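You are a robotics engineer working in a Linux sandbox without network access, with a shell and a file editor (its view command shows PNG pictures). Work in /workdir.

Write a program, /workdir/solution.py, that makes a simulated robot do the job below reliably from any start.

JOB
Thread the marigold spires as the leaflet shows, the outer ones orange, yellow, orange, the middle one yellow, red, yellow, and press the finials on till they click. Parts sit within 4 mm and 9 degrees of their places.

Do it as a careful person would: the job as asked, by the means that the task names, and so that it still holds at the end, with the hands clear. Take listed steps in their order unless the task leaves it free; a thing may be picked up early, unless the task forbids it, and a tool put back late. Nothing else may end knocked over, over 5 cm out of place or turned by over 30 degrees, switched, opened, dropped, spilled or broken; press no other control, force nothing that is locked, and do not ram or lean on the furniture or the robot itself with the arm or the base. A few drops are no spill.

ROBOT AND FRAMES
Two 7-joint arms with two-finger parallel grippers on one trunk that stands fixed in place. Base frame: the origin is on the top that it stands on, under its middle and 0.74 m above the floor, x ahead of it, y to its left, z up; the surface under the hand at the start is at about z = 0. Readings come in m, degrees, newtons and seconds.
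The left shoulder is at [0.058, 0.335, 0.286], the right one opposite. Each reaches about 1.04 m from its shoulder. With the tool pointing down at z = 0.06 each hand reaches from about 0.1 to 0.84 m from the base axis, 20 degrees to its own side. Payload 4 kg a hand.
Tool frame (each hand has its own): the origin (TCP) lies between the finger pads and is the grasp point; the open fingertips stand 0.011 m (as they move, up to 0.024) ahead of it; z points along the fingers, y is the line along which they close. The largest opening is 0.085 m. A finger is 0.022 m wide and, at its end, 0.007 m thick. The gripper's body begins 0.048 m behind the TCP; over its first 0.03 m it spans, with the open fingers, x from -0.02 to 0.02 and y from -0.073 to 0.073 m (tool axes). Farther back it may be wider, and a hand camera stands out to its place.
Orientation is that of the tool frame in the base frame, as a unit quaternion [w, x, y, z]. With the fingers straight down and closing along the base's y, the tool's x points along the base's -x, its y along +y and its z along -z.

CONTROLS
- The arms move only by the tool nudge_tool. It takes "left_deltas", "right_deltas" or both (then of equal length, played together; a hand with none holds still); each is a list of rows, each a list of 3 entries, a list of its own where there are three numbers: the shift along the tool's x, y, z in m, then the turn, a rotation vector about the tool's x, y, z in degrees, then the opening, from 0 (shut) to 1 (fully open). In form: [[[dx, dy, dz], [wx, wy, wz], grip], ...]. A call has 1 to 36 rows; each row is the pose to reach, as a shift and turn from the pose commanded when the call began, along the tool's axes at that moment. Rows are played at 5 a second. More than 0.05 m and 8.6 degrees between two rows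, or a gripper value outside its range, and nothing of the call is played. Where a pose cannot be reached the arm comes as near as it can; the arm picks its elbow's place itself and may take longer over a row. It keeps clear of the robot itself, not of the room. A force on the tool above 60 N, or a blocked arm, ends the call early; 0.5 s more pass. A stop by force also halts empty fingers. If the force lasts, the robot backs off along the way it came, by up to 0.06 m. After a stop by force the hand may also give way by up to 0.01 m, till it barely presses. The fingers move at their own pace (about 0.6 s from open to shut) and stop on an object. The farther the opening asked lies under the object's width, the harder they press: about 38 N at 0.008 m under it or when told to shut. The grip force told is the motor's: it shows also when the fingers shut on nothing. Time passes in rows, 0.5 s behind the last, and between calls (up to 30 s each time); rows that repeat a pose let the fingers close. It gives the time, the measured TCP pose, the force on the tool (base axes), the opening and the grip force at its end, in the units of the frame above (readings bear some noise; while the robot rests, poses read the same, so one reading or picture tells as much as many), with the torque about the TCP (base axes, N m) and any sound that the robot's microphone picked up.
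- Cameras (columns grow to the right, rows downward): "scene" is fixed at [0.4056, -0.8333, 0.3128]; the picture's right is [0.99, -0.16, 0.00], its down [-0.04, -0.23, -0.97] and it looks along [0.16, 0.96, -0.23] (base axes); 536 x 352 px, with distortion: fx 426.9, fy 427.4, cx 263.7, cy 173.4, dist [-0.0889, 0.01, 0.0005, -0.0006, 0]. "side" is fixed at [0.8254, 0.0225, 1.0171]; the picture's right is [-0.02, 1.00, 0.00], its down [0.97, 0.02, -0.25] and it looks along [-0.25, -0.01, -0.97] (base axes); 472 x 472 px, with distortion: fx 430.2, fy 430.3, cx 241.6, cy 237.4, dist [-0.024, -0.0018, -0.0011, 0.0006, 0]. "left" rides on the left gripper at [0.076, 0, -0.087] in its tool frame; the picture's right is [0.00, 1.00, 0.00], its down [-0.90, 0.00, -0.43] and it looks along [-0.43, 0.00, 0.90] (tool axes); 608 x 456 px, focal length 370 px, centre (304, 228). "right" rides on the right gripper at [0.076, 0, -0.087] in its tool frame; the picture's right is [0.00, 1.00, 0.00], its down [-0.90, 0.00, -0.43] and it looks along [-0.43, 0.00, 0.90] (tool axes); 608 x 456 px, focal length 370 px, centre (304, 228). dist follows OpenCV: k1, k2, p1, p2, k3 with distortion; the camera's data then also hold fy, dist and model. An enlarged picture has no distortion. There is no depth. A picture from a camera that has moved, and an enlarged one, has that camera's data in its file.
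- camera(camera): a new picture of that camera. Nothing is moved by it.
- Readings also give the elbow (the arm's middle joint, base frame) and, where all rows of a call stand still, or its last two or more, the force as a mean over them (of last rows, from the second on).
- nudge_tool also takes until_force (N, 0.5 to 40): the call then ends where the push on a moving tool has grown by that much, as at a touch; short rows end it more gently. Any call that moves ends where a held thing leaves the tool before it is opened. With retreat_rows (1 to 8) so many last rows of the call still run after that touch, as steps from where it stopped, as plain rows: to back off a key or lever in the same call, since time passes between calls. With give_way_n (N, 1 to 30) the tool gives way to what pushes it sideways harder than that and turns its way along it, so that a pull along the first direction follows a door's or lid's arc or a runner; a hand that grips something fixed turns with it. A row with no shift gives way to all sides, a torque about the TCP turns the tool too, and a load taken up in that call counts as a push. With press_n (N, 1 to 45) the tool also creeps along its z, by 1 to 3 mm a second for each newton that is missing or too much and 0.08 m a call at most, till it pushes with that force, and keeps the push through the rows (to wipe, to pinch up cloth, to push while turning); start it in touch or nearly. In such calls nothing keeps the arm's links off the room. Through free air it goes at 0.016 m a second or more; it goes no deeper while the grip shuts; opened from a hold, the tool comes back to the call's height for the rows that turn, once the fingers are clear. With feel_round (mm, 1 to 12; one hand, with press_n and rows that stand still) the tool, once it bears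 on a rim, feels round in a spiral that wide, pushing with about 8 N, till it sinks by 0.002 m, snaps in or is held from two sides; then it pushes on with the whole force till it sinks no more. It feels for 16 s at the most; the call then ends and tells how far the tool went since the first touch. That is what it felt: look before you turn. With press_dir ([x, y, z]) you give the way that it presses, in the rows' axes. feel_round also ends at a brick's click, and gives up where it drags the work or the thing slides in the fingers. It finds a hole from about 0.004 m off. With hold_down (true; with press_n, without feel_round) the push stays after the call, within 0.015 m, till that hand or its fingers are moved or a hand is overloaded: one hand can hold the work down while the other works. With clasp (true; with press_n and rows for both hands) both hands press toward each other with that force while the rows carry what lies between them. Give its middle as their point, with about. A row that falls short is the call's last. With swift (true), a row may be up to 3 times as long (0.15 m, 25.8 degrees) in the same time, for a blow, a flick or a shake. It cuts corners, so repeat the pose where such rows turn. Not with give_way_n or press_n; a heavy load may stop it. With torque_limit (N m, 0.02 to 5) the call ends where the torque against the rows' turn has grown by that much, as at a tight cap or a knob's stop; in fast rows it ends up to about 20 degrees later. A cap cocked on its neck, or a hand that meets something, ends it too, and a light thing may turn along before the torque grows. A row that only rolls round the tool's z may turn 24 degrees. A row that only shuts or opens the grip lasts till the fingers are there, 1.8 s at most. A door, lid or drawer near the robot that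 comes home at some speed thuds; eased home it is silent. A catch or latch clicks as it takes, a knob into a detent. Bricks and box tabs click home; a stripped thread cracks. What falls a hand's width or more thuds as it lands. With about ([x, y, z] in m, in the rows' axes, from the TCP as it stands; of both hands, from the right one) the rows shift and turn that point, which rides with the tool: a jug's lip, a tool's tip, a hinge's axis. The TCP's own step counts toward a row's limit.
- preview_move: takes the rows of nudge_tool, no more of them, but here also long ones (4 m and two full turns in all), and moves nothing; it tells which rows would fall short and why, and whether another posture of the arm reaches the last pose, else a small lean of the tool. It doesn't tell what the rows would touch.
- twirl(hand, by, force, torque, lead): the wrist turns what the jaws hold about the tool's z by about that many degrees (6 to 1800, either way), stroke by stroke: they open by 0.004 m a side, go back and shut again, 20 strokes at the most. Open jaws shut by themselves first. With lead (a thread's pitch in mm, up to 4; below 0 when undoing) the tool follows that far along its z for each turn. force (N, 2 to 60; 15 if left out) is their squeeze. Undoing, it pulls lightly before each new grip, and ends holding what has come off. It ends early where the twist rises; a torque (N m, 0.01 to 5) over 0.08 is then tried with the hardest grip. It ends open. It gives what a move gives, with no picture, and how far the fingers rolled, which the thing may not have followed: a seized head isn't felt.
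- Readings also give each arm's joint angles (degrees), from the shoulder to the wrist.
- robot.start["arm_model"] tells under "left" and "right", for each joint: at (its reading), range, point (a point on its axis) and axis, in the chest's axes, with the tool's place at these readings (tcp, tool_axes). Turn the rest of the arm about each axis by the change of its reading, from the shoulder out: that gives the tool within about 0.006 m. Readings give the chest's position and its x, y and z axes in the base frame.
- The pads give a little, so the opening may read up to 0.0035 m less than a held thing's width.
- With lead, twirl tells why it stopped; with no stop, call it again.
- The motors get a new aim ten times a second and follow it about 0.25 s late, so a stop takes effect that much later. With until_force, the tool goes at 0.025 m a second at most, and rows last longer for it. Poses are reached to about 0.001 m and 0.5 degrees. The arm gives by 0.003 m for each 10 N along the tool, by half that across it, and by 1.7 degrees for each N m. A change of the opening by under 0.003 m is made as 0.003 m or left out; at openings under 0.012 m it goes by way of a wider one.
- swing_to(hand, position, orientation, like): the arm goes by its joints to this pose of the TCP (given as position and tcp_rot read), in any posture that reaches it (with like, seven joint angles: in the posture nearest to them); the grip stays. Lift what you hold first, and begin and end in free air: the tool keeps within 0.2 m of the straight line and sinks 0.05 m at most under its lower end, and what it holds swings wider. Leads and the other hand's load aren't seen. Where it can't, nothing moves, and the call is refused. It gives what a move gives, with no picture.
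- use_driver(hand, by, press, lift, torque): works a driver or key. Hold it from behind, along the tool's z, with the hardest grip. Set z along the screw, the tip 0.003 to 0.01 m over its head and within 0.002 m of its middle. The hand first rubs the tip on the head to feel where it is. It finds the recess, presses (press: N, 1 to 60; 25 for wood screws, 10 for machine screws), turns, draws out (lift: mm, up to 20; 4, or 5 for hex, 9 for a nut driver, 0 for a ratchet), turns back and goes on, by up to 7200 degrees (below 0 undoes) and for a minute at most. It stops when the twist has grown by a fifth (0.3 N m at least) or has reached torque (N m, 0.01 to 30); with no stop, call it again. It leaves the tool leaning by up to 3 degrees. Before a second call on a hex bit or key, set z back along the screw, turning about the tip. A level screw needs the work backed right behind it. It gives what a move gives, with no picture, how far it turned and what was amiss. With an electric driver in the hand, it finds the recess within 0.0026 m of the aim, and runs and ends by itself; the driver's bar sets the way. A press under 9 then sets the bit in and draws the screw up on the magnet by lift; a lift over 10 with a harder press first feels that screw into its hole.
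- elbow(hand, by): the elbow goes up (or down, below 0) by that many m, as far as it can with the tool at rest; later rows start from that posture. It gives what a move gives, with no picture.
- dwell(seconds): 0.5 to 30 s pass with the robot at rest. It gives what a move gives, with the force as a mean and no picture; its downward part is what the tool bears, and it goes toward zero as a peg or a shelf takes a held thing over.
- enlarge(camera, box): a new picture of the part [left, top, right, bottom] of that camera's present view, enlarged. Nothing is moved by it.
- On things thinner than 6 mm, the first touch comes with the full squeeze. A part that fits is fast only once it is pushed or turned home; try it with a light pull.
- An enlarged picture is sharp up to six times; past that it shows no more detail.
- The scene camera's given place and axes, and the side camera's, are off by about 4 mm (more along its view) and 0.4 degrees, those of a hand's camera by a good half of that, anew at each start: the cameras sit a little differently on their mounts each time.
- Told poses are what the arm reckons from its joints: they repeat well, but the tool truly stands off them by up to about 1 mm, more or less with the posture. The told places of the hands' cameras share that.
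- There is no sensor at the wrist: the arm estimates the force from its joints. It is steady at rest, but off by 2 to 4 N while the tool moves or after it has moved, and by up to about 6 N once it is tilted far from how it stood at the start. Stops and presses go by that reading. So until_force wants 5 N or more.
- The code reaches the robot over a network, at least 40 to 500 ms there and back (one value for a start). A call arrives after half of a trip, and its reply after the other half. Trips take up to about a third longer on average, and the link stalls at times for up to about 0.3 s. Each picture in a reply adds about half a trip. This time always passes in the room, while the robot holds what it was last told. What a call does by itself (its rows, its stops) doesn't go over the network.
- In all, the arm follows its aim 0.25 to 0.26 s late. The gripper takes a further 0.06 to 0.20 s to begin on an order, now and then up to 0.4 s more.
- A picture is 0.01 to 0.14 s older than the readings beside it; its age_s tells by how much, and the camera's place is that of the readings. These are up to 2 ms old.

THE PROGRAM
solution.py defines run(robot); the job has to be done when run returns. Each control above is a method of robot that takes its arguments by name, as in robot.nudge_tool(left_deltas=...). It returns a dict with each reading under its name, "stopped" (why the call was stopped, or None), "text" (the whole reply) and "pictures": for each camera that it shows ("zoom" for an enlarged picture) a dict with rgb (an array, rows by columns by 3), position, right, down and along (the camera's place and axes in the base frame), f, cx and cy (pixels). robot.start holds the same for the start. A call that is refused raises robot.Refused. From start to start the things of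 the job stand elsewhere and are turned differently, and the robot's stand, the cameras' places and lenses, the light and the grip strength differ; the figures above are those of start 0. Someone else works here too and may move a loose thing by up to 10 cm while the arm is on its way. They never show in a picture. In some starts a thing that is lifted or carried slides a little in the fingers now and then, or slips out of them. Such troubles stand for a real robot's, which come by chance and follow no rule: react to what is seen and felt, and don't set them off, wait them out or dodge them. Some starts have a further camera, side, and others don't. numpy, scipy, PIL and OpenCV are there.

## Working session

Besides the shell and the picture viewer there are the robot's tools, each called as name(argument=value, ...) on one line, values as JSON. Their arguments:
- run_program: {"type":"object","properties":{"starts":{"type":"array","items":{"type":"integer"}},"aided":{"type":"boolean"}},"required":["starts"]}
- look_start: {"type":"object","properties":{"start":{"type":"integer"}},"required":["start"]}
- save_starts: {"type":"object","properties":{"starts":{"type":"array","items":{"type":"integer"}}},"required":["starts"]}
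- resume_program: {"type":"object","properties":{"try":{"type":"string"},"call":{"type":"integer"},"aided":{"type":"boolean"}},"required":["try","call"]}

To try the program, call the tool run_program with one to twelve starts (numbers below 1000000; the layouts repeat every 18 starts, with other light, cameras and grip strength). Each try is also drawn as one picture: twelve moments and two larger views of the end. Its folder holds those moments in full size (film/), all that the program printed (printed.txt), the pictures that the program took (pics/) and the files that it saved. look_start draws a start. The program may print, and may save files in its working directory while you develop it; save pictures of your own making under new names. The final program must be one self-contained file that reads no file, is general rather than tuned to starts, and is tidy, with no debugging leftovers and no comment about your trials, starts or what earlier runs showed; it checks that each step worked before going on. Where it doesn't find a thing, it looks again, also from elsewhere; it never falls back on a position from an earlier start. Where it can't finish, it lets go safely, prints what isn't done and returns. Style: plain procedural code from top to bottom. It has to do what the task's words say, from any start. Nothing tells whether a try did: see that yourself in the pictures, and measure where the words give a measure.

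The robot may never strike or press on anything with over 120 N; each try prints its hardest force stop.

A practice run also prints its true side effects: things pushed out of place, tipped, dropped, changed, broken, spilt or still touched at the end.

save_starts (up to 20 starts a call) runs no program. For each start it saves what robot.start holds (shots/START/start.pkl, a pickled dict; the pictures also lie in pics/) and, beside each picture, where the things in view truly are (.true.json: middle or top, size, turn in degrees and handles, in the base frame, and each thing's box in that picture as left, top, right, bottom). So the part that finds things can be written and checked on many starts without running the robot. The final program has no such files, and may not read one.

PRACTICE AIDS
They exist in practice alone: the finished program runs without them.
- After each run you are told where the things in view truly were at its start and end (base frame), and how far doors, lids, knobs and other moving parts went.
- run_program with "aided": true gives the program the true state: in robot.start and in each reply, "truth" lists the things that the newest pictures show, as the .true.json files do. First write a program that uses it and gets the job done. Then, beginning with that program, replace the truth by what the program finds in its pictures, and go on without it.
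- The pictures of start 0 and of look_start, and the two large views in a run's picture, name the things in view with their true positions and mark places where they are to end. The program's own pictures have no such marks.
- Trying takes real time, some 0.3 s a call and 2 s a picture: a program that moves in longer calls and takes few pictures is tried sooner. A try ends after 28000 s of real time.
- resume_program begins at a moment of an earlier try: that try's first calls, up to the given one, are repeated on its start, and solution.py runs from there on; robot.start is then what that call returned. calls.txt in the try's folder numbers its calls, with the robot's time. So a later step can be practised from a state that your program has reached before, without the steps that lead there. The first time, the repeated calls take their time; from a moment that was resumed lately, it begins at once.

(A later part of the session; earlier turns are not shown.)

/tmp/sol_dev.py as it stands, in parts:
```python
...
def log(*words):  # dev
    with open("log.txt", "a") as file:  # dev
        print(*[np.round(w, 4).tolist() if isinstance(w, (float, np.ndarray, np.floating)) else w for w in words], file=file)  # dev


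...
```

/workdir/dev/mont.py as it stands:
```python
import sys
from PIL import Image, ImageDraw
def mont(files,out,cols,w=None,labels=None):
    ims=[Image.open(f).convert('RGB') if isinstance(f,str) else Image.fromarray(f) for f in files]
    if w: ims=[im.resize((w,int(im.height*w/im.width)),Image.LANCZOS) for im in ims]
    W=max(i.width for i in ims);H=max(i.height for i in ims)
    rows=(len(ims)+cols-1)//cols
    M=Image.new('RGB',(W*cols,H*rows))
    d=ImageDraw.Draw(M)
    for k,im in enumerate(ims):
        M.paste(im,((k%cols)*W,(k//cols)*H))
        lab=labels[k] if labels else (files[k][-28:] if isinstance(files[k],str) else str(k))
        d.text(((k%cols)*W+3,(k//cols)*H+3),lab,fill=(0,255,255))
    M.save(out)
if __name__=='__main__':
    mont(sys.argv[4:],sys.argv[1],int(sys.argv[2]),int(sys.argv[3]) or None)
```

run_program(starts=[63,64,65,66,67,68,69,70,71,72,73,74])

```text
start 63: the program ran to its end; ended at 976 s after 622 calls; force stops 0; side effects: none; picture: runs/036_start63/film.png
truly, at the start (base frame, m): teak plinth middle [0.479, 0.074, 0.075], turned -96.0 degrees; leaf ring middle [0.262, -0.212, 0.016], turned 135.0 degrees; leaf ring middle [0.304, -0.141, 0.016], turned 160.0 degrees; leaf ring middle [0.423, -0.122, 0.016], turned -63.0 degrees; orange silk marigold middle [0.741, 0.094, 0.024], turned 130.0 degrees; yellow silk marigold middle [0.864, 0.196, 0.024], turned 170.0 degrees; orange silk marigold middle [0.802, 0.145, 0.024], turned -150.0 degrees; yellow silk marigold middle [0.813, 0.258, 0.024], turned -110.0 degrees; red silk marigold middle [0.779, 0.349, 0.024], turned -36.0 degrees; yellow silk marigold middle [0.639, 0.218, 0.024], turned -30.0 degrees; orange silk marigold middle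 [0.69, 0.156, 0.024], turned 10.0 degrees; yellow silk marigold middle [0.7, 0.269, 0.024], turned 50.0 degrees; orange silk marigold middle [0.751, 0.207, 0.024], turned 90.0 degrees; brass finial middle [0.196, -0.199, 0.019], turned 102.0 degrees; brass finial middle [0.376, -0.237, 0.019], turned -158.0 degrees; brass finial middle [0.359, -0.175, 0.019], turned -68.0 degrees
truly, at the end (base frame, m): teak plinth middle [0.479, 0.074, 0.075], turned -96.0 degrees; leaf ring middle [0.48, 0.074, 0.036], turned 133.0 degrees; leaf ring middle [0.488, 0.159, 0.036], turned 170.0 degrees; leaf ring middle [0.469, -0.01, 0.036], turned -63.0 degrees; orange silk marigold middle [0.489, 0.159, 0.124], turned 151.0 degrees; yellow silk marigold middle [0.479, 0.075, 0.06], turned 116.0 degrees; orange silk marigold middle [0.489, 0.159, 0.06], turned -122.0 degrees; yellow silk marigold middle [0.489, 0.159, 0.092], turned -106.0 degrees; red silk marigold middle [0.48, 0.075, 0.092], turned 39.0 degrees; yellow silk marigold middle [0.47, -0.01, 0.092], turned -27.0 degrees; orange silk marigold middle [0.47, -0.009, 0.124], turned 12.0 degrees; yellow silk marigold middle [0.48, 0.075, 0.124], turned 44.0 degrees; orange silk marigold middle [0.47, -0.011, 0.06], turned 50.0 degrees; brass finial middle [0.47, -0.01, 0.162], turned 93.0 degrees; brass finial middle [0.479, 0.074, 0.162], turned 93.0 degrees; brass finial middle [0.488, 0.159, 0.162], turned 86.0 degrees

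start 64: the program ran to its end; ended at 879 s after 570 calls; force stops 0; side effects: none; picture: runs/036_start64/film.png
truly, at the start (base frame, m): teak plinth middle [0.553, 0.01, 0.075], turned -141.0 degrees; leaf ring middle [0.283, -0.259, 0.016], turned -170.0 degrees; leaf ring middle [0.221, -0.142, 0.014], turned 37.0 degrees; leaf ring middle [0.489, -0.224, 0.016], turned 130.0 degrees; orange silk marigold middle [0.733, 0.095, 0.024], turned 130.0 degrees; yellow silk marigold middle [0.854, 0.199, 0.024], turned 170.0 degrees; orange silk marigold middle [0.793, 0.147, 0.024], turned -150.0 degrees; yellow silk marigold middle [0.802, 0.259, 0.024], turned -110.0 degrees; red silk marigold middle [0.75, 0.32, 0.024], turned -70.0 degrees; yellow silk marigold middle [0.611, 0.204, 0.024], turned 145.0 degrees; orange silk marigold middle [0.681, 0.156, 0.024], turned 10.0 degrees; yellow silk marigold middle [0.69, 0.268, 0.024], turned 50.0 degrees; orange silk marigold middle [0.742, 0.207, 0.024], turned 90.0 degrees; brass finial middle [0.414, -0.363, 0.01], turned 145.0 degrees; brass finial middle [0.402, -0.192, 0.019], turned -63.0 degrees; brass finial middle [0.424, -0.148, 0.018], turned 172.0 degrees
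truly, at the end (base frame, m): teak plinth middle [0.554, 0.01, 0.075], turned -141.0 degrees; leaf ring middle [0.554, 0.009, 0.036], turned -168.0 degrees; leaf ring middle [0.62, 0.062, 0.036], turned 53.0 degrees; leaf ring middle [0.489, -0.044, 0.036], turned 109.0 degrees; orange silk marigold middle [0.62, 0.062, 0.06], turned 126.0 degrees; yellow silk marigold middle [0.554, 0.01, 0.06], turned 103.0 degrees; orange silk marigold middle [0.488, -0.045, 0.06], turned -157.0 degrees; yellow silk marigold middle [0.62, 0.062, 0.092], turned -89.0 degrees; red silk marigold middle [0.553, 0.01, 0.092], turned -83.0 degrees; yellow silk marigold middle [0.488, -0.045, 0.092], turned 129.0 degrees; orange silk marigold middle [0.489, -0.044, 0.124], turned 9.0 degrees; yellow silk marigold middle [0.555, 0.01, 0.124], turned 44.0 degrees; orange silk marigold middle [0.62, 0.062, 0.124], turned 168.0 degrees; brass finial middle [0.62, 0.063, 0.162], turned 33.0 degrees; brass finial middle [0.488, -0.044, 0.162], turned -124.0 degrees; brass finial middle [0.554, 0.01, 0.162], turned 147.0 degrees

start 65: the program ran to its end; ended at 894 s after 620 calls; force stops 0; side effects: none; picture: runs/036_start65/film.png
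truly, at the start (base frame, m): teak plinth middle [0.535, 0.005, 0.075], turned 100.0 degrees; leaf ring middle [0.265, -0.123, 0.016], turned 47.0 degrees; leaf ring middle [0.418, -0.29, 0.016], turned 84.0 degrees; leaf ring middle [0.342, -0.031, 0.015], turned 1.0 degrees; orange silk marigold middle [0.703, 0.113, 0.024], turned 123.0 degrees; yellow silk marigold middle [0.837, 0.175, 0.024], turned -63.0 degrees; orange silk marigold middle [0.769, 0.157, 0.024], turned -157.0 degrees; yellow silk marigold middle [0.792, 0.268, 0.024], turned -117.0 degrees; red silk marigold middle [0.752, 0.354, 0.024], turned 31.0 degrees; yellow silk marigold middle [0.614, 0.247, 0.024], turned -37.0 degrees; orange silk marigold middle [0.658, 0.18, 0.024], turned 3.0 degrees; yellow silk marigold middle [0.681, 0.291, 0.024], turned 43.0 degrees; orange silk marigold middle [0.725, 0.224, 0.024], turned 83.0 degrees; brass finial middle [0.362, -0.242, 0.018], turned -166.0 degrees; brass finial middle [0.383, -0.202, 0.018], turned -123.0 degrees; brass finial middle [0.517, -0.252, 0.01], turned -49.0 degrees
truly, at the end (base frame, m): teak plinth middle [0.535, 0.005, 0.075], turned 100.0 degrees; leaf ring middle [0.535, 0.006, 0.036], turned 43.0 degrees; leaf ring middle [0.55, -0.078, 0.036], turned 90.0 degrees; leaf ring middle [0.52, 0.088, 0.036], turned -50.0 degrees; orange silk marigold middle [0.519, 0.088, 0.124], turned 118.0 degrees; yellow silk marigold middle [0.535, 0.005, 0.06], turned -31.0 degrees; orange silk marigold middle [0.52, 0.088, 0.06], turned -151.0 degrees; yellow silk marigold middle [0.52, 0.089, 0.092], turned -121.0 degrees; red silk marigold middle [0.535, 0.006, 0.092], turned 27.0 degrees; yellow silk marigold middle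 [0.55, -0.078, 0.092], turned -51.0 degrees; orange silk marigold middle [0.549, -0.078, 0.124], turned -3.0 degrees; yellow silk marigold middle [0.534, 0.006, 0.124], turned 36.0 degrees; orange silk marigold middle [0.55, -0.078, 0.06], turned 64.0 degrees; brass finial middle [0.519, 0.089, 0.162], turned 159.0 degrees; brass finial middle [0.535, 0.005, 0.162], turned 170.0 degrees; brass finial middle [0.55, -0.079, 0.162], turned -21.0 degrees

start 66: the program ran to its end; ended at 1084 s after 581 calls; force stops 0; side effects: none; picture: runs/036_start66/film.png
truly, at the start (base frame, m): teak plinth middle [0.568, -0.024, 0.075], turned 109.0 degrees; leaf ring middle [0.324, -0.191, 0.016], turned -3.0 degrees; leaf ring middle [0.241, -0.139, 0.015], turned 49.0 degrees; leaf ring middle [0.353, -0.053, 0.016], turned -10.0 degrees; orange silk marigold middle [0.74, 0.106, 0.024], turned 132.0 degrees; yellow silk marigold middle [0.859, 0.213, 0.024], turned 172.0 degrees; orange silk marigold middle [0.8, 0.16, 0.024], turned -148.0 degrees; yellow silk marigold middle [0.806, 0.273, 0.024], turned -108.0 degrees; red silk marigold middle [0.741, 0.362, 0.024], turned 79.0 degrees; yellow silk marigold middle [0.633, 0.225, 0.024], turned -28.0 degrees; orange silk marigold middle [0.687, 0.166, 0.024], turned 12.0 degrees; yellow silk marigold middle [0.693, 0.278, 0.024], turned 52.0 degrees; orange silk marigold middle [0.746, 0.219, 0.024], turned 92.0 degrees; brass finial middle [0.277, -0.273, 0.018], turned -41.0 degrees; brass finial middle [0.431, -0.331, 0.011], turned -30.0 degrees; brass finial middle [0.438, -0.243, 0.018], turned 113.0 degrees
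truly, at the end (base frame, m): teak plinth middle [0.568, -0.024, 0.075], turned 109.0 degrees; leaf ring middle [0.596, -0.104, 0.036], turned 12.0 degrees; leaf ring middle [0.539, 0.056, 0.036], turned 1.0 degrees; leaf ring middle [0.568, -0.025, 0.036], turned 4.0 degrees; orange silk marigold middle [0.595, -0.105, 0.06], turned 117.0 degrees; yellow silk marigold middle [0.539, 0.056, 0.092], turned -136.0 degrees; orange silk marigold middle [0.541, 0.056, 0.124], turned -110.0 degrees; yellow silk marigold middle [0.567, -0.024, 0.06], turned -129.0 degrees; red silk marigold middle [0.568, -0.023, 0.092], turned 70.0 degrees; yellow silk marigold middle [0.595, -0.104, 0.092], turned -45.0 degrees; orange silk marigold middle [0.54, 0.055, 0.06], turned 15.0 degrees; yellow silk marigold middle [0.567, -0.024, 0.124], turned 55.0 degrees; orange silk marigold middle [0.595, -0.105, 0.124], turned 102.0 degrees; brass finial middle [0.596, -0.105, 0.162], turned -171.0 degrees; brass finial middle [0.54, 0.056, 0.162], turned -63.0 degrees; brass finial middle [0.568, -0.024, 0.162], turned -171.0 degrees

start 67: the program ran to its end; ended at 914 s after 592 calls; force stops 0; side effects: none; picture: runs/036_start67/film.png
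truly, at the start (base frame, m): teak plinth middle [0.532, 0.1, 0.075], turned 95.0 degrees; leaf ring middle [0.252, -0.163, 0.016], turned -167.0 degrees; leaf ring middle [0.332, -0.268, 0.016], turned -132.0 degrees; leaf ring middle [0.314, 0.012, 0.016], turned -50.0 degrees; orange silk marigold middle [0.757, 0.17, 0.024], turned 135.0 degrees; yellow silk marigold middle [0.87, 0.283, 0.024], turned 175.0 degrees; orange silk marigold middle [0.813, 0.226, 0.024], turned -145.0 degrees; yellow silk marigold middle [0.813, 0.339, 0.024], turned -105.0 degrees; red silk marigold middle [0.767, 0.438, 0.024], turned 141.0 degrees; yellow silk marigold middle [0.643, 0.283, 0.024], turned -25.0 degrees; orange silk marigold middle [0.7, 0.226, 0.024], turned 15.0 degrees; yellow silk marigold middle [0.7, 0.339, 0.024], turned 55.0 degrees; orange silk marigold middle [0.757, 0.283, 0.024], turned 95.0 degrees; brass finial middle [0.383, -0.207, 0.019], turned 90.0 degrees; brass finial middle [0.41, -0.09, 0.018], turned -100.0 degrees; brass finial middle [0.497, -0.054, 0.01], turned -112.0 degrees
truly, at the end (base frame, m): teak plinth middle [0.532, 0.1, 0.075], turned 95.0 degrees; leaf ring middle [0.532, 0.1, 0.036], turned 179.0 degrees; leaf ring middle [0.54, 0.016, 0.036], turned -134.0 degrees; leaf ring middle [0.523, 0.185, 0.036], turned -68.0 degrees; orange silk marigold middle [0.523, 0.185, 0.06], turned 128.0 degrees; yellow silk marigold middle [0.533, 0.1, 0.124], turned -155.0 degrees; orange silk marigold middle [0.541, 0.016, 0.124], turned -146.0 degrees; yellow silk marigold middle [0.532, 0.099, 0.06], turned -145.0 degrees; red silk marigold middle [0.531, 0.1, 0.092], turned 132.0 degrees; yellow silk marigold middle [0.523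, 0.185, 0.092], turned -24.0 degrees; orange silk marigold middle [0.539, 0.015, 0.06], turned -3.0 degrees; yellow silk marigold middle [0.539, 0.016, 0.092], turned 62.0 degrees; orange silk marigold middle [0.524, 0.185, 0.124], turned 95.0 degrees; brass finial middle [0.532, 0.1, 0.162], turned 81.0 degrees; brass finial middle [0.54, 0.015, 0.162], turned -141.0 degrees; brass finial middle [0.524, 0.185, 0.162], turned -4.0 degrees

start 68: the program ran to its end; ended at 1014 s after 616 calls; force stops 0; side effects: none; picture: runs/036_start68/film.png
truly, at the start (base frame, m): teak plinth middle [0.544, 0.15, 0.075], turned 112.0 degrees; leaf ring middle [0.95, 0.149, 0.016], turned -12.0 degrees; leaf ring middle [0.898, 0.248, 0.016], turned 137.0 degrees; leaf ring middle [0.735, 0.233, 0.016], turned 60.0 degrees; orange silk marigold middle [0.354, 0.283, 0.024], turned -97.0 degrees; yellow silk marigold middle [0.195, 0.302, 0.024], turned -57.0 degrees; orange silk marigold middle [0.274, 0.293, 0.024], turned -17.0 degrees; yellow silk marigold middle [0.185, 0.223, 0.024], turned 23.0 degrees; red silk marigold middle [0.155, 0.147, 0.024], turned -2.0 degrees; yellow silk marigold middle [0.334, 0.124, 0.024], turned 103.0 degrees; orange silk marigold middle [0.344, 0.204, 0.024], turned 143.0 degrees; yellow silk marigold middle [0.255, 0.134, 0.024], turned -177.0 degrees; orange silk marigold middle [0.265, 0.213, 0.024], turned -137.0 degrees; brass finial middle [0.945, 0.349, 0.019], turned 39.0 degrees; brass finial middle [0.826, 0.39, 0.01], turned -68.0 degrees; brass finial middle [0.767, 0.405, 0.01], turned -69.0 degrees
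truly, at the end (base frame, m): teak plinth middle [0.544, 0.15, 0.075], turned 112.0 degrees; leaf ring middle [0.513, 0.228, 0.036], turned 86.0 degrees; leaf ring middle [0.545, 0.149, 0.036], turned 115.0 degrees; leaf ring middle [0.576, 0.07, 0.036], turned 50.0 degrees; orange silk marigold middle [0.575, 0.071, 0.124], turned -97.0 degrees; yellow silk marigold middle [0.575, 0.07, 0.092], turned -162.0 degrees; orange silk marigold middle [0.512, 0.229, 0.06], turned 31.0 degrees; yellow silk marigold middle [0.545, 0.149, 0.06], turned -114.0 degrees; red silk marigold middle [0.543, 0.15, 0.092], turned -65.0 degrees; yellow silk marigold middle [0.512, 0.227, 0.092], turned 127.0 degrees; orange silk marigold middle [0.512, 0.228, 0.124], turned 137.0 degrees; yellow silk marigold middle [0.543, 0.15, 0.124], turned 164.0 degrees; orange silk marigold middle [0.576, 0.07, 0.06], turned -137.0 degrees; brass finial middle [0.512, 0.228, 0.162], turned 33.0 degrees; brass finial middle [0.576, 0.071, 0.162], turned -75.0 degrees; brass finial middle [0.544, 0.15, 0.162], turned 164.0 degrees

start 69: the program ran to its end; ended at 1558 s after 941 calls; force stops 0; side effects: none; picture: runs/036_start69/film.png
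truly, at the start (base frame, m): teak plinth middle [0.514, 0.012, 0.075], turned -47.0 degrees; leaf ring middle [0.548, -0.355, 0.016], turned -5.0 degrees; leaf ring middle [0.51, -0.266, 0.016], turned -158.0 degrees; leaf ring middle [0.534, -0.187, 0.016], turned -133.0 degrees; orange silk marigold middle [0.649, 0.221, 0.024], turned -175.0 degrees; yellow silk marigold middle [0.636, 0.381, 0.024], turned -135.0 degrees; orange silk marigold middle [0.642, 0.301, 0.024], turned -95.0 degrees; yellow silk marigold middle [0.556, 0.374, 0.024], turned -55.0 degrees; red silk marigold middle [0.472, 0.393, 0.024], turned 176.0 degrees; yellow silk marigold middle [0.489, 0.208, 0.024], turned 25.0 degrees; orange silk marigold middle [0.569, 0.215, 0.024], turned 65.0 degrees; yellow silk marigold middle [0.483, 0.288, 0.024], turned 105.0 degrees; orange silk marigold middle [0.562, 0.294, 0.024], turned 145.0 degrees; brass finial middle [0.641, -0.379, 0.019], turned 90.0 degrees; brass finial middle [0.628, -0.298, 0.019], turned 67.0 degrees; brass finial middle [0.621, -0.176, 0.019], turned 102.0 degrees
truly, at the end (base frame, m): teak plinth middle [0.514, 0.012, 0.075], turned -46.0 degrees; leaf ring middle [0.571, -0.05, 0.036], turned -3.0 degrees; leaf ring middle [0.514, 0.013, 0.036], turned -152.0 degrees; leaf ring middle [0.455, 0.073, 0.036], turned -134.0 degrees; orange silk marigold middle [0.572, -0.049, 0.124], turned 178.0 degrees; yellow silk marigold middle [0.513, 0.013, 0.124], turned -143.0 degrees; orange silk marigold middle [0.456, 0.074, 0.06], turned -101.0 degrees; yellow silk marigold middle [0.572, -0.049, 0.092], turned -48.0 degrees; red silk marigold middle [0.514, 0.011, 0.092], turned 179.0 degrees; yellow silk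 marigold middle [0.455, 0.074, 0.092], turned 32.0 degrees; orange silk marigold middle [0.456, 0.075, 0.124], turned 70.0 degrees; yellow silk marigold middle [0.513, 0.013, 0.06], turned 124.0 degrees; orange silk marigold middle [0.572, -0.049, 0.06], turned 142.0 degrees; brass finial middle [0.572, -0.049, 0.162], turned 171.0 degrees; brass finial middle [0.514, 0.012, 0.162], turned 141.0 degrees; brass finial middle [0.455, 0.074, 0.162], turned 147.0 degrees
Stopped: no part (finial) could be got onto its rod
Not done on rod 3: finial

start 70: the program ran to its end; ended at 870 s after 675 calls; force stops 0; side effects: none; picture: runs/036_start70/film.png
truly, at the start (base frame, m): teak plinth middle [0.456, 0.058, 0.075], turned 135.0 degrees; leaf ring middle [0.242, -0.12, 0.013], turned 84.0 degrees; leaf ring middle [0.344, -0.05, 0.016], turned 52.0 degrees; leaf ring middle [0.407, -0.124, 0.016], turned -122.0 degrees; orange silk marigold middle [0.704, 0.104, 0.024], turned 128.0 degrees; yellow silk marigold middle [0.85, 0.171, 0.024], turned -40.0 degrees; orange silk marigold middle [0.767, 0.153, 0.024], turned -152.0 degrees; yellow silk marigold middle [0.781, 0.265, 0.024], turned -112.0 degrees; red silk marigold middle [0.719, 0.356, 0.024], turned 13.0 degrees; yellow silk marigold middle [0.606, 0.229, 0.024], turned -32.0 degrees; orange silk marigold middle [0.655, 0.166, 0.024], turned 8.0 degrees; yellow silk marigold middle [0.669, 0.279, 0.024], turned 48.0 degrees; orange silk marigold middle [0.718, 0.216, 0.024], turned 88.0 degrees; brass finial middle [0.336, -0.262, 0.019], turned -102.0 degrees; brass finial middle [0.392, -0.269, 0.019], turned 147.0 degrees; brass finial middle [0.444, -0.245, 0.019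], turned -95.0 degrees
truly, at the end (base frame, m): teak plinth middle [0.456, 0.058, 0.075], turned 135.0 degrees; leaf ring middle [0.456, 0.058, 0.036], turned 71.0 degrees; leaf ring middle [0.395, 0.118, 0.036], turned 36.0 degrees; leaf ring middle [0.516, -0.001, 0.036], turned -109.0 degrees; orange silk marigold middle [0.396, 0.118, 0.124], turned 125.0 degrees; yellow silk marigold middle [0.456, 0.058, 0.06], turned 12.0 degrees; orange silk marigold middle [0.395, 0.119, 0.06], turned 137.0 degrees; yellow silk marigold middle [0.517, -0.001, 0.092], turned -102.0 degrees; red silk marigold middle [0.456, 0.058, 0.092], turned 21.0 degrees; yellow silk marigold middle [0.396, 0.118, 0.092], turned -24.0 degrees; orange silk marigold middle [0.517, -0.002, 0.06], turned 33.0 degrees; yellow silk marigold middle [0.456, 0.059, 0.124], turned 54.0 degrees; orange silk marigold middle [0.515, -0.001, 0.124], turned 93.0 degrees; brass finial middle [0.395, 0.118, 0.162], turned -159.0 degrees; brass finial middle [0.456, 0.058, 0.162], turned -129.0 degrees; brass finial middle [0.516, -0.002, 0.162], turned -147.0 degrees

start 71: the program ran to its end; ended at 980 s after 612 calls; force stops 0; side effects: none; picture: runs/036_start71/film.png
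truly, at the start (base frame, m): teak plinth middle [0.502, 0.09, 0.075], turned 153.0 degrees; leaf ring middle [0.502, -0.215, 0.016], turned -37.0 degrees; leaf ring middle [0.355, -0.236, 0.016], turned 169.0 degrees; leaf ring middle [0.339, -0.052, 0.016], turned 104.0 degrees; orange silk marigold middle [0.751, 0.089, 0.024], turned 141.0 degrees; yellow silk marigold middle [0.877, 0.191, 0.024], turned 145.0 degrees; orange silk marigold middle [0.802, 0.152, 0.024], turned -139.0 degrees; yellow silk marigold middle [0.79, 0.264, 0.024], turned -99.0 degrees; red silk marigold middle [0.713, 0.305, 0.024], turned 143.0 degrees; yellow silk marigold middle [0.627, 0.19, 0.024], turned -19.0 degrees; orange silk marigold middle [0.689, 0.14, 0.024], turned 21.0 degrees; yellow silk marigold middle [0.678, 0.252, 0.024], turned 61.0 degrees; orange silk marigold middle [0.74, 0.202, 0.024], turned 101.0 degrees; brass finial middle [0.258, -0.189, 0.019], turned -132.0 degrees; brass finial middle [0.435, -0.296, 0.01], turned -42.0 degrees; brass finial middle [0.467, -0.171, 0.029], turned 132.0 degrees
truly, at the end (base frame, m): teak plinth middle [0.502, 0.09, 0.075], turned 153.0 degrees; leaf ring middle [0.501, 0.09, 0.036], turned -29.0 degrees; leaf ring middle [0.577, 0.051, 0.036], turned 60.0 degrees; leaf ring middle [0.427, 0.129, 0.036], turned 101.0 degrees; orange silk marigold middle [0.577, 0.052, 0.06], turned 97.0 degrees; yellow silk marigold middle [0.501, 0.091, 0.124], turned 120.0 degrees; orange silk marigold middle [0.426, 0.129, 0.06], turned -180.0 degrees; yellow silk marigold middle [0.426, 0.13, 0.092], turned -111.0 degrees; red silk marigold middle [0.502, 0.09, 0.092], turned 136.0 degrees; yellow silk marigold middle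 [0.501, 0.09, 0.06], turned -13.0 degrees; orange silk marigold middle [0.576, 0.051, 0.124], turned -117.0 degrees; yellow silk marigold middle [0.577, 0.052, 0.092], turned -5.0 degrees; orange silk marigold middle [0.426, 0.13, 0.124], turned 91.0 degrees; brass finial middle [0.577, 0.051, 0.162], turned -146.0 degrees; brass finial middle [0.502, 0.09, 0.162], turned 165.0 degrees; brass finial middle [0.426, 0.129, 0.162], turned 147.0 degrees

start 72: the program ran to its end; ended at 1108 s after 644 calls; force stops 0; side effects: none; picture: runs/036_start72/film.png
truly, at the start (base frame, m): teak plinth middle [0.487, 0.048, 0.075], turned 97.0 degrees; leaf ring middle [0.309, -0.185, 0.016], turned 81.0 degrees; leaf ring middle [0.478, -0.229, 0.016], turned -139.0 degrees; leaf ring middle [0.271, -0.092, 0.014], turned -61.0 degrees; orange silk marigold middle [0.725, 0.098, 0.024], turned 128.0 degrees; yellow silk marigold middle [0.851, 0.197, 0.024], turned 168.0 degrees; orange silk marigold middle [0.788, 0.147, 0.024], turned -152.0 degrees; yellow silk marigold middle [0.801, 0.26, 0.024], turned -112.0 degrees; red silk marigold middle [0.752, 0.323, 0.024], turned -72.0 degrees; yellow silk marigold middle [0.626, 0.224, 0.024], turned -32.0 degrees; orange silk marigold middle [0.676, 0.161, 0.024], turned 8.0 degrees; yellow silk marigold middle [0.689, 0.273, 0.024], turned 48.0 degrees; orange silk marigold middle [0.738, 0.21, 0.024], turned 88.0 degrees; brass finial middle [0.314, -0.289, 0.018], turned -161.0 degrees; brass finial middle [0.409, -0.254, 0.018], turned 133.0 degrees; brass finial middle [0.452, -0.156, 0.018], turned -109.0 degrees
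truly, at the end (base frame, m): teak plinth middle [0.487, 0.048, 0.075], turned 97.0 degrees; leaf ring middle [0.486, 0.048, 0.036], turned 89.0 degrees; leaf ring middle [0.495, -0.037, 0.036], turned -148.0 degrees; leaf ring middle [0.476, 0.133, 0.036], turned -123.0 degrees; orange silk marigold middle [0.495, -0.037, 0.06], turned 102.0 degrees; yellow silk marigold middle [0.487, 0.049, 0.124], turned 123.0 degrees; orange silk marigold middle [0.496, -0.036, 0.124], turned -146.0 degrees; yellow silk marigold middle [0.476, 0.133, 0.092], turned -143.0 degrees; red silk marigold middle [0.486, 0.047, 0.092], turned -74.0 degrees; yellow silk marigold middle [0.496, -0.035, 0.092], turned -38.0 degrees; orange silk marigold middle [0.476, 0.134, 0.06], turned 1.0 degrees; yellow silk marigold middle [0.487, 0.048, 0.06], turned 36.0 degrees; orange silk marigold middle [0.478, 0.132, 0.124], turned 86.0 degrees; brass finial middle [0.477, 0.133, 0.162], turned 162.0 degrees; brass finial middle [0.487, 0.048, 0.162], turned -153.0 degrees; brass finial middle [0.496, -0.036, 0.162], turned -141.0 degrees

start 73: the program ran to its end; ended at 994 s after 632 calls; force stops 0; side effects: none; picture: runs/036_start73/film.png
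truly, at the start (base frame, m): teak plinth middle [0.437, -0.096, 0.075], turned 70.0 degrees; leaf ring middle [0.354, -0.444, 0.015], turned -156.0 degrees; leaf ring middle [0.368, -0.284, 0.016], turned -80.0 degrees; leaf ring middle [0.578, -0.282, 0.016], turned -166.0 degrees; orange silk marigold middle [0.564, 0.121, 0.024], turned -176.0 degrees; yellow silk marigold middle [0.552, 0.28, 0.024], turned -136.0 degrees; orange silk marigold middle [0.558, 0.201, 0.024], turned -96.0 degrees; yellow silk marigold middle [0.472, 0.274, 0.024], turned -56.0 degrees; red silk marigold middle [0.379, 0.285, 0.024], turned -75.0 degrees; yellow silk marigold middle [0.405, 0.108, 0.024], turned 24.0 degrees; orange silk marigold middle [0.485, 0.115, 0.024], turned 64.0 degrees; yellow silk marigold middle [0.399, 0.188, 0.024], turned 104.0 degrees; orange silk marigold middle [0.478, 0.194, 0.024], turned 144.0 degrees; brass finial middle [0.611, -0.49, 0.012], turned 17.0 degrees; brass finial middle [0.643, -0.416, 0.01], turned 163.0 degrees; brass finial middle [0.612, -0.345, 0.011], turned -21.0 degrees
truly, at the end (base frame, m): teak plinth middle [0.437, -0.096, 0.075], turned 70.0 degrees; leaf ring middle [0.466, -0.017, 0.036], turned 142.0 degrees; leaf ring middle [0.437, -0.097, 0.036], turned -88.0 degrees; leaf ring middle [0.408, -0.177, 0.036], turned -169.0 degrees; orange silk marigold middle [0.467, -0.016, 0.06], turned -176.0 degrees; yellow silk marigold middle [0.437, -0.096, 0.124], turned -157.0 degrees; orange silk marigold middle [0.466, -0.016, 0.124], turned -89.0 degrees; yellow silk marigold middle [0.437, -0.096, 0.06], turned -67.0 degrees; red silk marigold middle [0.437, -0.097, 0.092], turned -54.0 degrees; yellow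 silk marigold middle [0.466, -0.017, 0.092], turned 30.0 degrees; orange silk marigold middle [0.408, -0.175, 0.06], turned 65.0 degrees; yellow silk marigold middle [0.409, -0.177, 0.092], turned 107.0 degrees; orange silk marigold middle [0.407, -0.177, 0.124], turned 114.0 degrees; brass finial middle [0.408, -0.176, 0.162], turned -51.0 degrees; brass finial middle [0.466, -0.017, 0.162], turned 40.0 degrees; brass finial middle [0.437, -0.096, 0.162], turned 123.0 degrees

start 74: the program ran to its end; ended at 919 s after 584 calls; force stops 0; side effects: none; picture: runs/036_start74/film.png
truly, at the start (base frame, m): teak plinth middle [0.426, 0.006, 0.075], turned 145.0 degrees; leaf ring middle [0.313, -0.132, 0.016], turned 83.0 degrees; leaf ring middle [0.201, -0.115, 0.016], turned -44.0 degrees; leaf ring middle [0.309, -0.349, 0.013], turned 165.0 degrees; orange silk marigold middle [0.667, 0.104, 0.024], turned 127.0 degrees; yellow silk marigold middle [0.795, 0.2, 0.024], turned 167.0 degrees; orange silk marigold middle [0.731, 0.152, 0.024], turned -153.0 degrees; yellow silk marigold middle [0.748, 0.264, 0.024], turned -113.0 degrees; red silk marigold middle [0.704, 0.347, 0.024], turned -12.0 degrees; yellow silk marigold middle [0.572, 0.232, 0.024], turned -33.0 degrees; orange silk marigold middle [0.619, 0.168, 0.024], turned 7.0 degrees; yellow silk marigold middle [0.636, 0.28, 0.024], turned 47.0 degrees; orange silk marigold middle [0.683, 0.216, 0.024], turned 87.0 degrees; brass finial middle [0.272, -0.239, 0.018], turned -135.0 degrees; brass finial middle [0.332, -0.208, 0.019], turned 172.0 degrees; brass finial middle [0.42, -0.096, 0.01], turned -118.0 degrees
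truly, at the end (base frame, m): teak plinth middle [0.426, 0.006, 0.075], turned 145.0 degrees; leaf ring middle [0.426, 0.005, 0.036], turned 82.0 degrees; leaf ring middle [0.357, 0.053, 0.036], turned -43.0 degrees; leaf ring middle [0.496, -0.044, 0.036], turned 148.0 degrees; orange silk marigold middle [0.495, -0.043, 0.124], turned 131.0 degrees; yellow silk marigold middle [0.427, 0.005, 0.124], turned 141.0 degrees; orange silk marigold middle [0.356, 0.054, 0.06], turned -167.0 degrees; yellow silk marigold middle [0.496, -0.042, 0.092], turned -110.0 degrees; red silk marigold middle [0.425, 0.005, 0.092], turned -21.0 degrees; yellow silk marigold middle [0.356, 0.054, 0.092], turned -35.0 degrees; orange silk marigold middle [0.357, 0.055, 0.124], turned 50.0 degrees; yellow silk marigold middle [0.427, 0.005, 0.06], turned 47.0 degrees; orange silk marigold middle [0.495, -0.043, 0.06], turned 81.0 degrees; brass finial middle [0.496, -0.043, 0.162], turned -141.0 degrees; brass finial middle [0.426, 0.006, 0.162], turned -147.0 degrees; brass finial middle [0.356, 0.054, 0.162], turned -45.0 degrees
```

```bash
cd /workdir; md5sum solution.py; R=runs/036_start69; ls $R; cat $R/printed.txt | head; head -5 $R/calls.txt | cut -c1-300; grep -n -i -E "snap|click|heard" $R/calls.txt | cut -c1-200 | head; ls $R/pics | grep png | awk -F_ '$1>520' | sort -n | head -70 | tr '\n' ' '
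```

```text
af955500891b3736308b3656222dd2f7  solution.py
calls.txt
film
film.png
pics
printed.txt
solution.py
Stopped: no part (finial) could be got onto its rod
Not done on rod 3: finial
1 1.4 s nudge_tool
2 9.2 s swing_to
3 10.7 s nudge_tool
4 18.0 s swing_to
5 20.3 s nudge_tool
526_zoom.png 531_zoom.png 535_zoom.png 538_zoom.png 548_zoom.png 549_zoom.png 551_zoom.png 553_zoom.png 564_zoom.png 567_zoom.png 576_zoom.png 581_zoom.png 587_zoom.png 590_zoom.png 600_zoom.png 601_zoom.png 603_zoom.png 605_zoom.png 618_zoom.png 623_left.png 624_right.png 626_left.png 627_right.png 630_left.png 631_right.png 633_left.png 634_right.png 636_left.png 637_right.png 639_left.png 640_right.png 642_left.png 643_right.png 649_zoom.png 654_left.png 655_right.png 657_left.png 658_right.png 660_left.png 662_right.png 664_left.png 665_right.png 667_left.png 668_right.png 670_left.png 671_right.png 673_left.png 674_right.png 676_left.png 677_right.png 679_left.png 680_right.png 682_left.png 683_right.png 685_left.png 686_right.png 688_left.png 689_right.png 691_left.png 692_right.png 694_left.png 695_right.png 697_left.png 698_right.png 700_left.png 701_right.png 704_left.png 705_right.png 707_left.png 708_right.png 
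```

```bash
cd /workdir; R=runs/036_start69; sed -n '570,612p' $R/calls.txt | tr '\n' ';'; python3 dev/mont.py dev/m1.png 3 420 $R/pics/{567,603,605,618,649,564}_zoom.png
```

```text
570 999.2 s camera;571 1001.4 s nudge_tool;572 1001.8 s camera;573 1002.4 s camera;574 1004.9 s nudge_tool;575 1005.4 s camera;576 1006.0 s camera;577 1008.7 s nudge_tool;578 1009.1 s camera;579 1009.7 s camera;580 1012.0 s nudge_tool;581 1012.4 s camera;582 1013.0 s camera;583 1015.3 s nudge_tool;584 1015.7 s camera;585 1016.4 s camera;586 1018.7 s nudge_tool;587 1019.2 s camera;588 1019.8 s camera;589 1027.4 s swing_to;590 1031.1 s swing_to;591 1031.5 s preview_move;592 1033.2 s nudge_tool;593 1037.2 s nudge_tool;594 1037.7 s enlarge;595 1040.9 s nudge_tool;596 1044.7 s swing_to;597 1048.5 s swing_to;598 1050.9 s nudge_tool;599 1051.3 s camera;600 1052.0 s camera;601 1054.1 s nudge_tool;602 1054.5 s camera;603 1055.1 s camera;604 1057.7 s nudge_tool;605 1058.1 s camera;606 1058.7 s camera;607 1061.4 s nudge_tool;608 1061.8 s camera;609 1062.5 s camera;610 1064.6 s nudge_tool;611 1065.0 s camera;612 1065.7 s camera;
```

View /workdir/dev/m1.png

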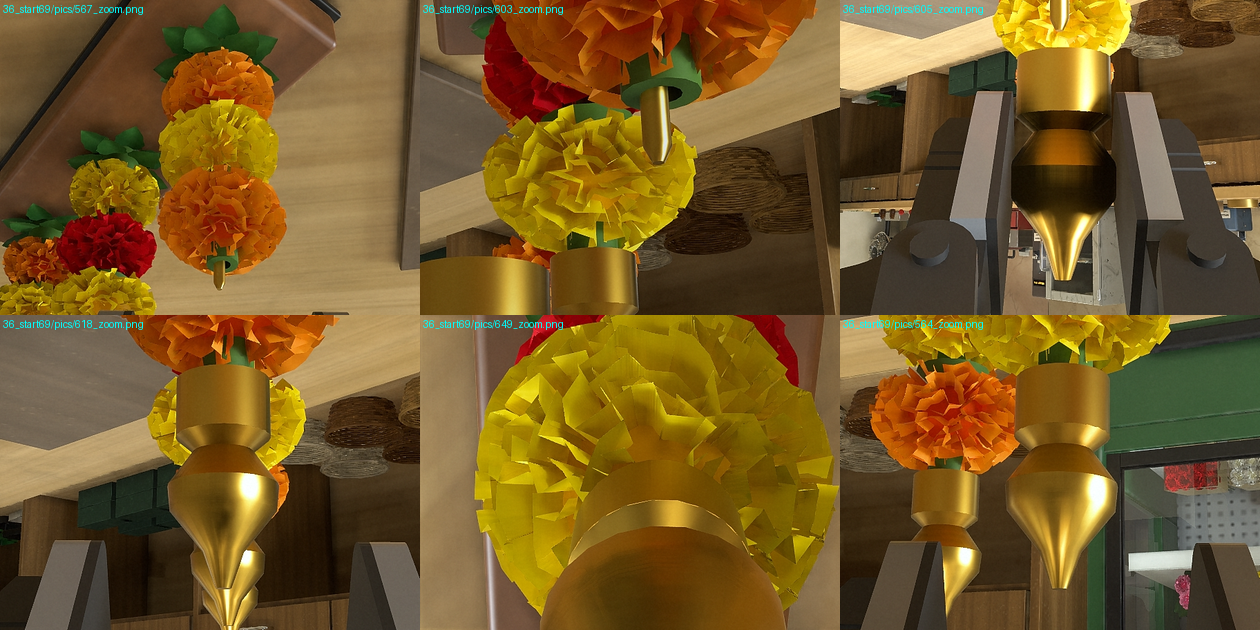

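```bash
cd /workdir; python3 - <<'EOF'
import glob,re,collections,numpy as np
V=collections.defaultdict(list);A=[]
for f in glob.glob('runs/0[23][0-9]_*/log.txt'):
    if f.split('/')[1][:3] not in('024','029','032','033','034'): continue
    L=open(f).read().split('\n');k=None
    for i,l in enumerate(L):
        if l.startswith('===  '): k=l.split()[1]
        if l.startswith('   colour') and L[i-1].startswith('move') : V[k].append((float(l.split()[1]),f.split('/')[1],i+1))
        m=re.match(r'   fit \[[-\d.]+, [-\d.]+, (0\.1[34]\d*)\] .* agree ([\d.]+)',l)
        if m and k=='finial' and ' 0.03' in L[i-1]: A.append(float(m[2]))
for k,v in V.items(): print(k,len(v),sorted(v)[:5])
print(len(A),np.sort(A)[:12])
EOF
```

```text
leaf 93 [(0.93, '029_start44', 182), (0.93, '034_start62', 182), (0.94, '024_start35', 101), (0.94, '024_start35', 143), (0.94, '024_start35', 183)]
orange 124 [(0.91, '029_start42', 651), (0.92, '024_start35', 546), (0.92, '024_start39', 625), (0.92, '024_start40', 472), (0.92, '029_start47', 472)]
yellow 124 [(0.92, '033_start54', 470), (0.92, '033_start54', 551), (0.93, '024_start39', 583), (0.93, '029_start45', 445), (0.93, '033_start62', 568)]
red 31 [(0.89, '024_start40', 392), (0.9, '033_start57', 427), (0.9, '033_start58', 387), (0.91, '029_start49', 391), (0.91, '032_start49', 387)]
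95 [0.57 0.59 0.61 0.61 0.61 0.63 0.66 0.66 0.66 0.67 0.7  0.7 ]
```

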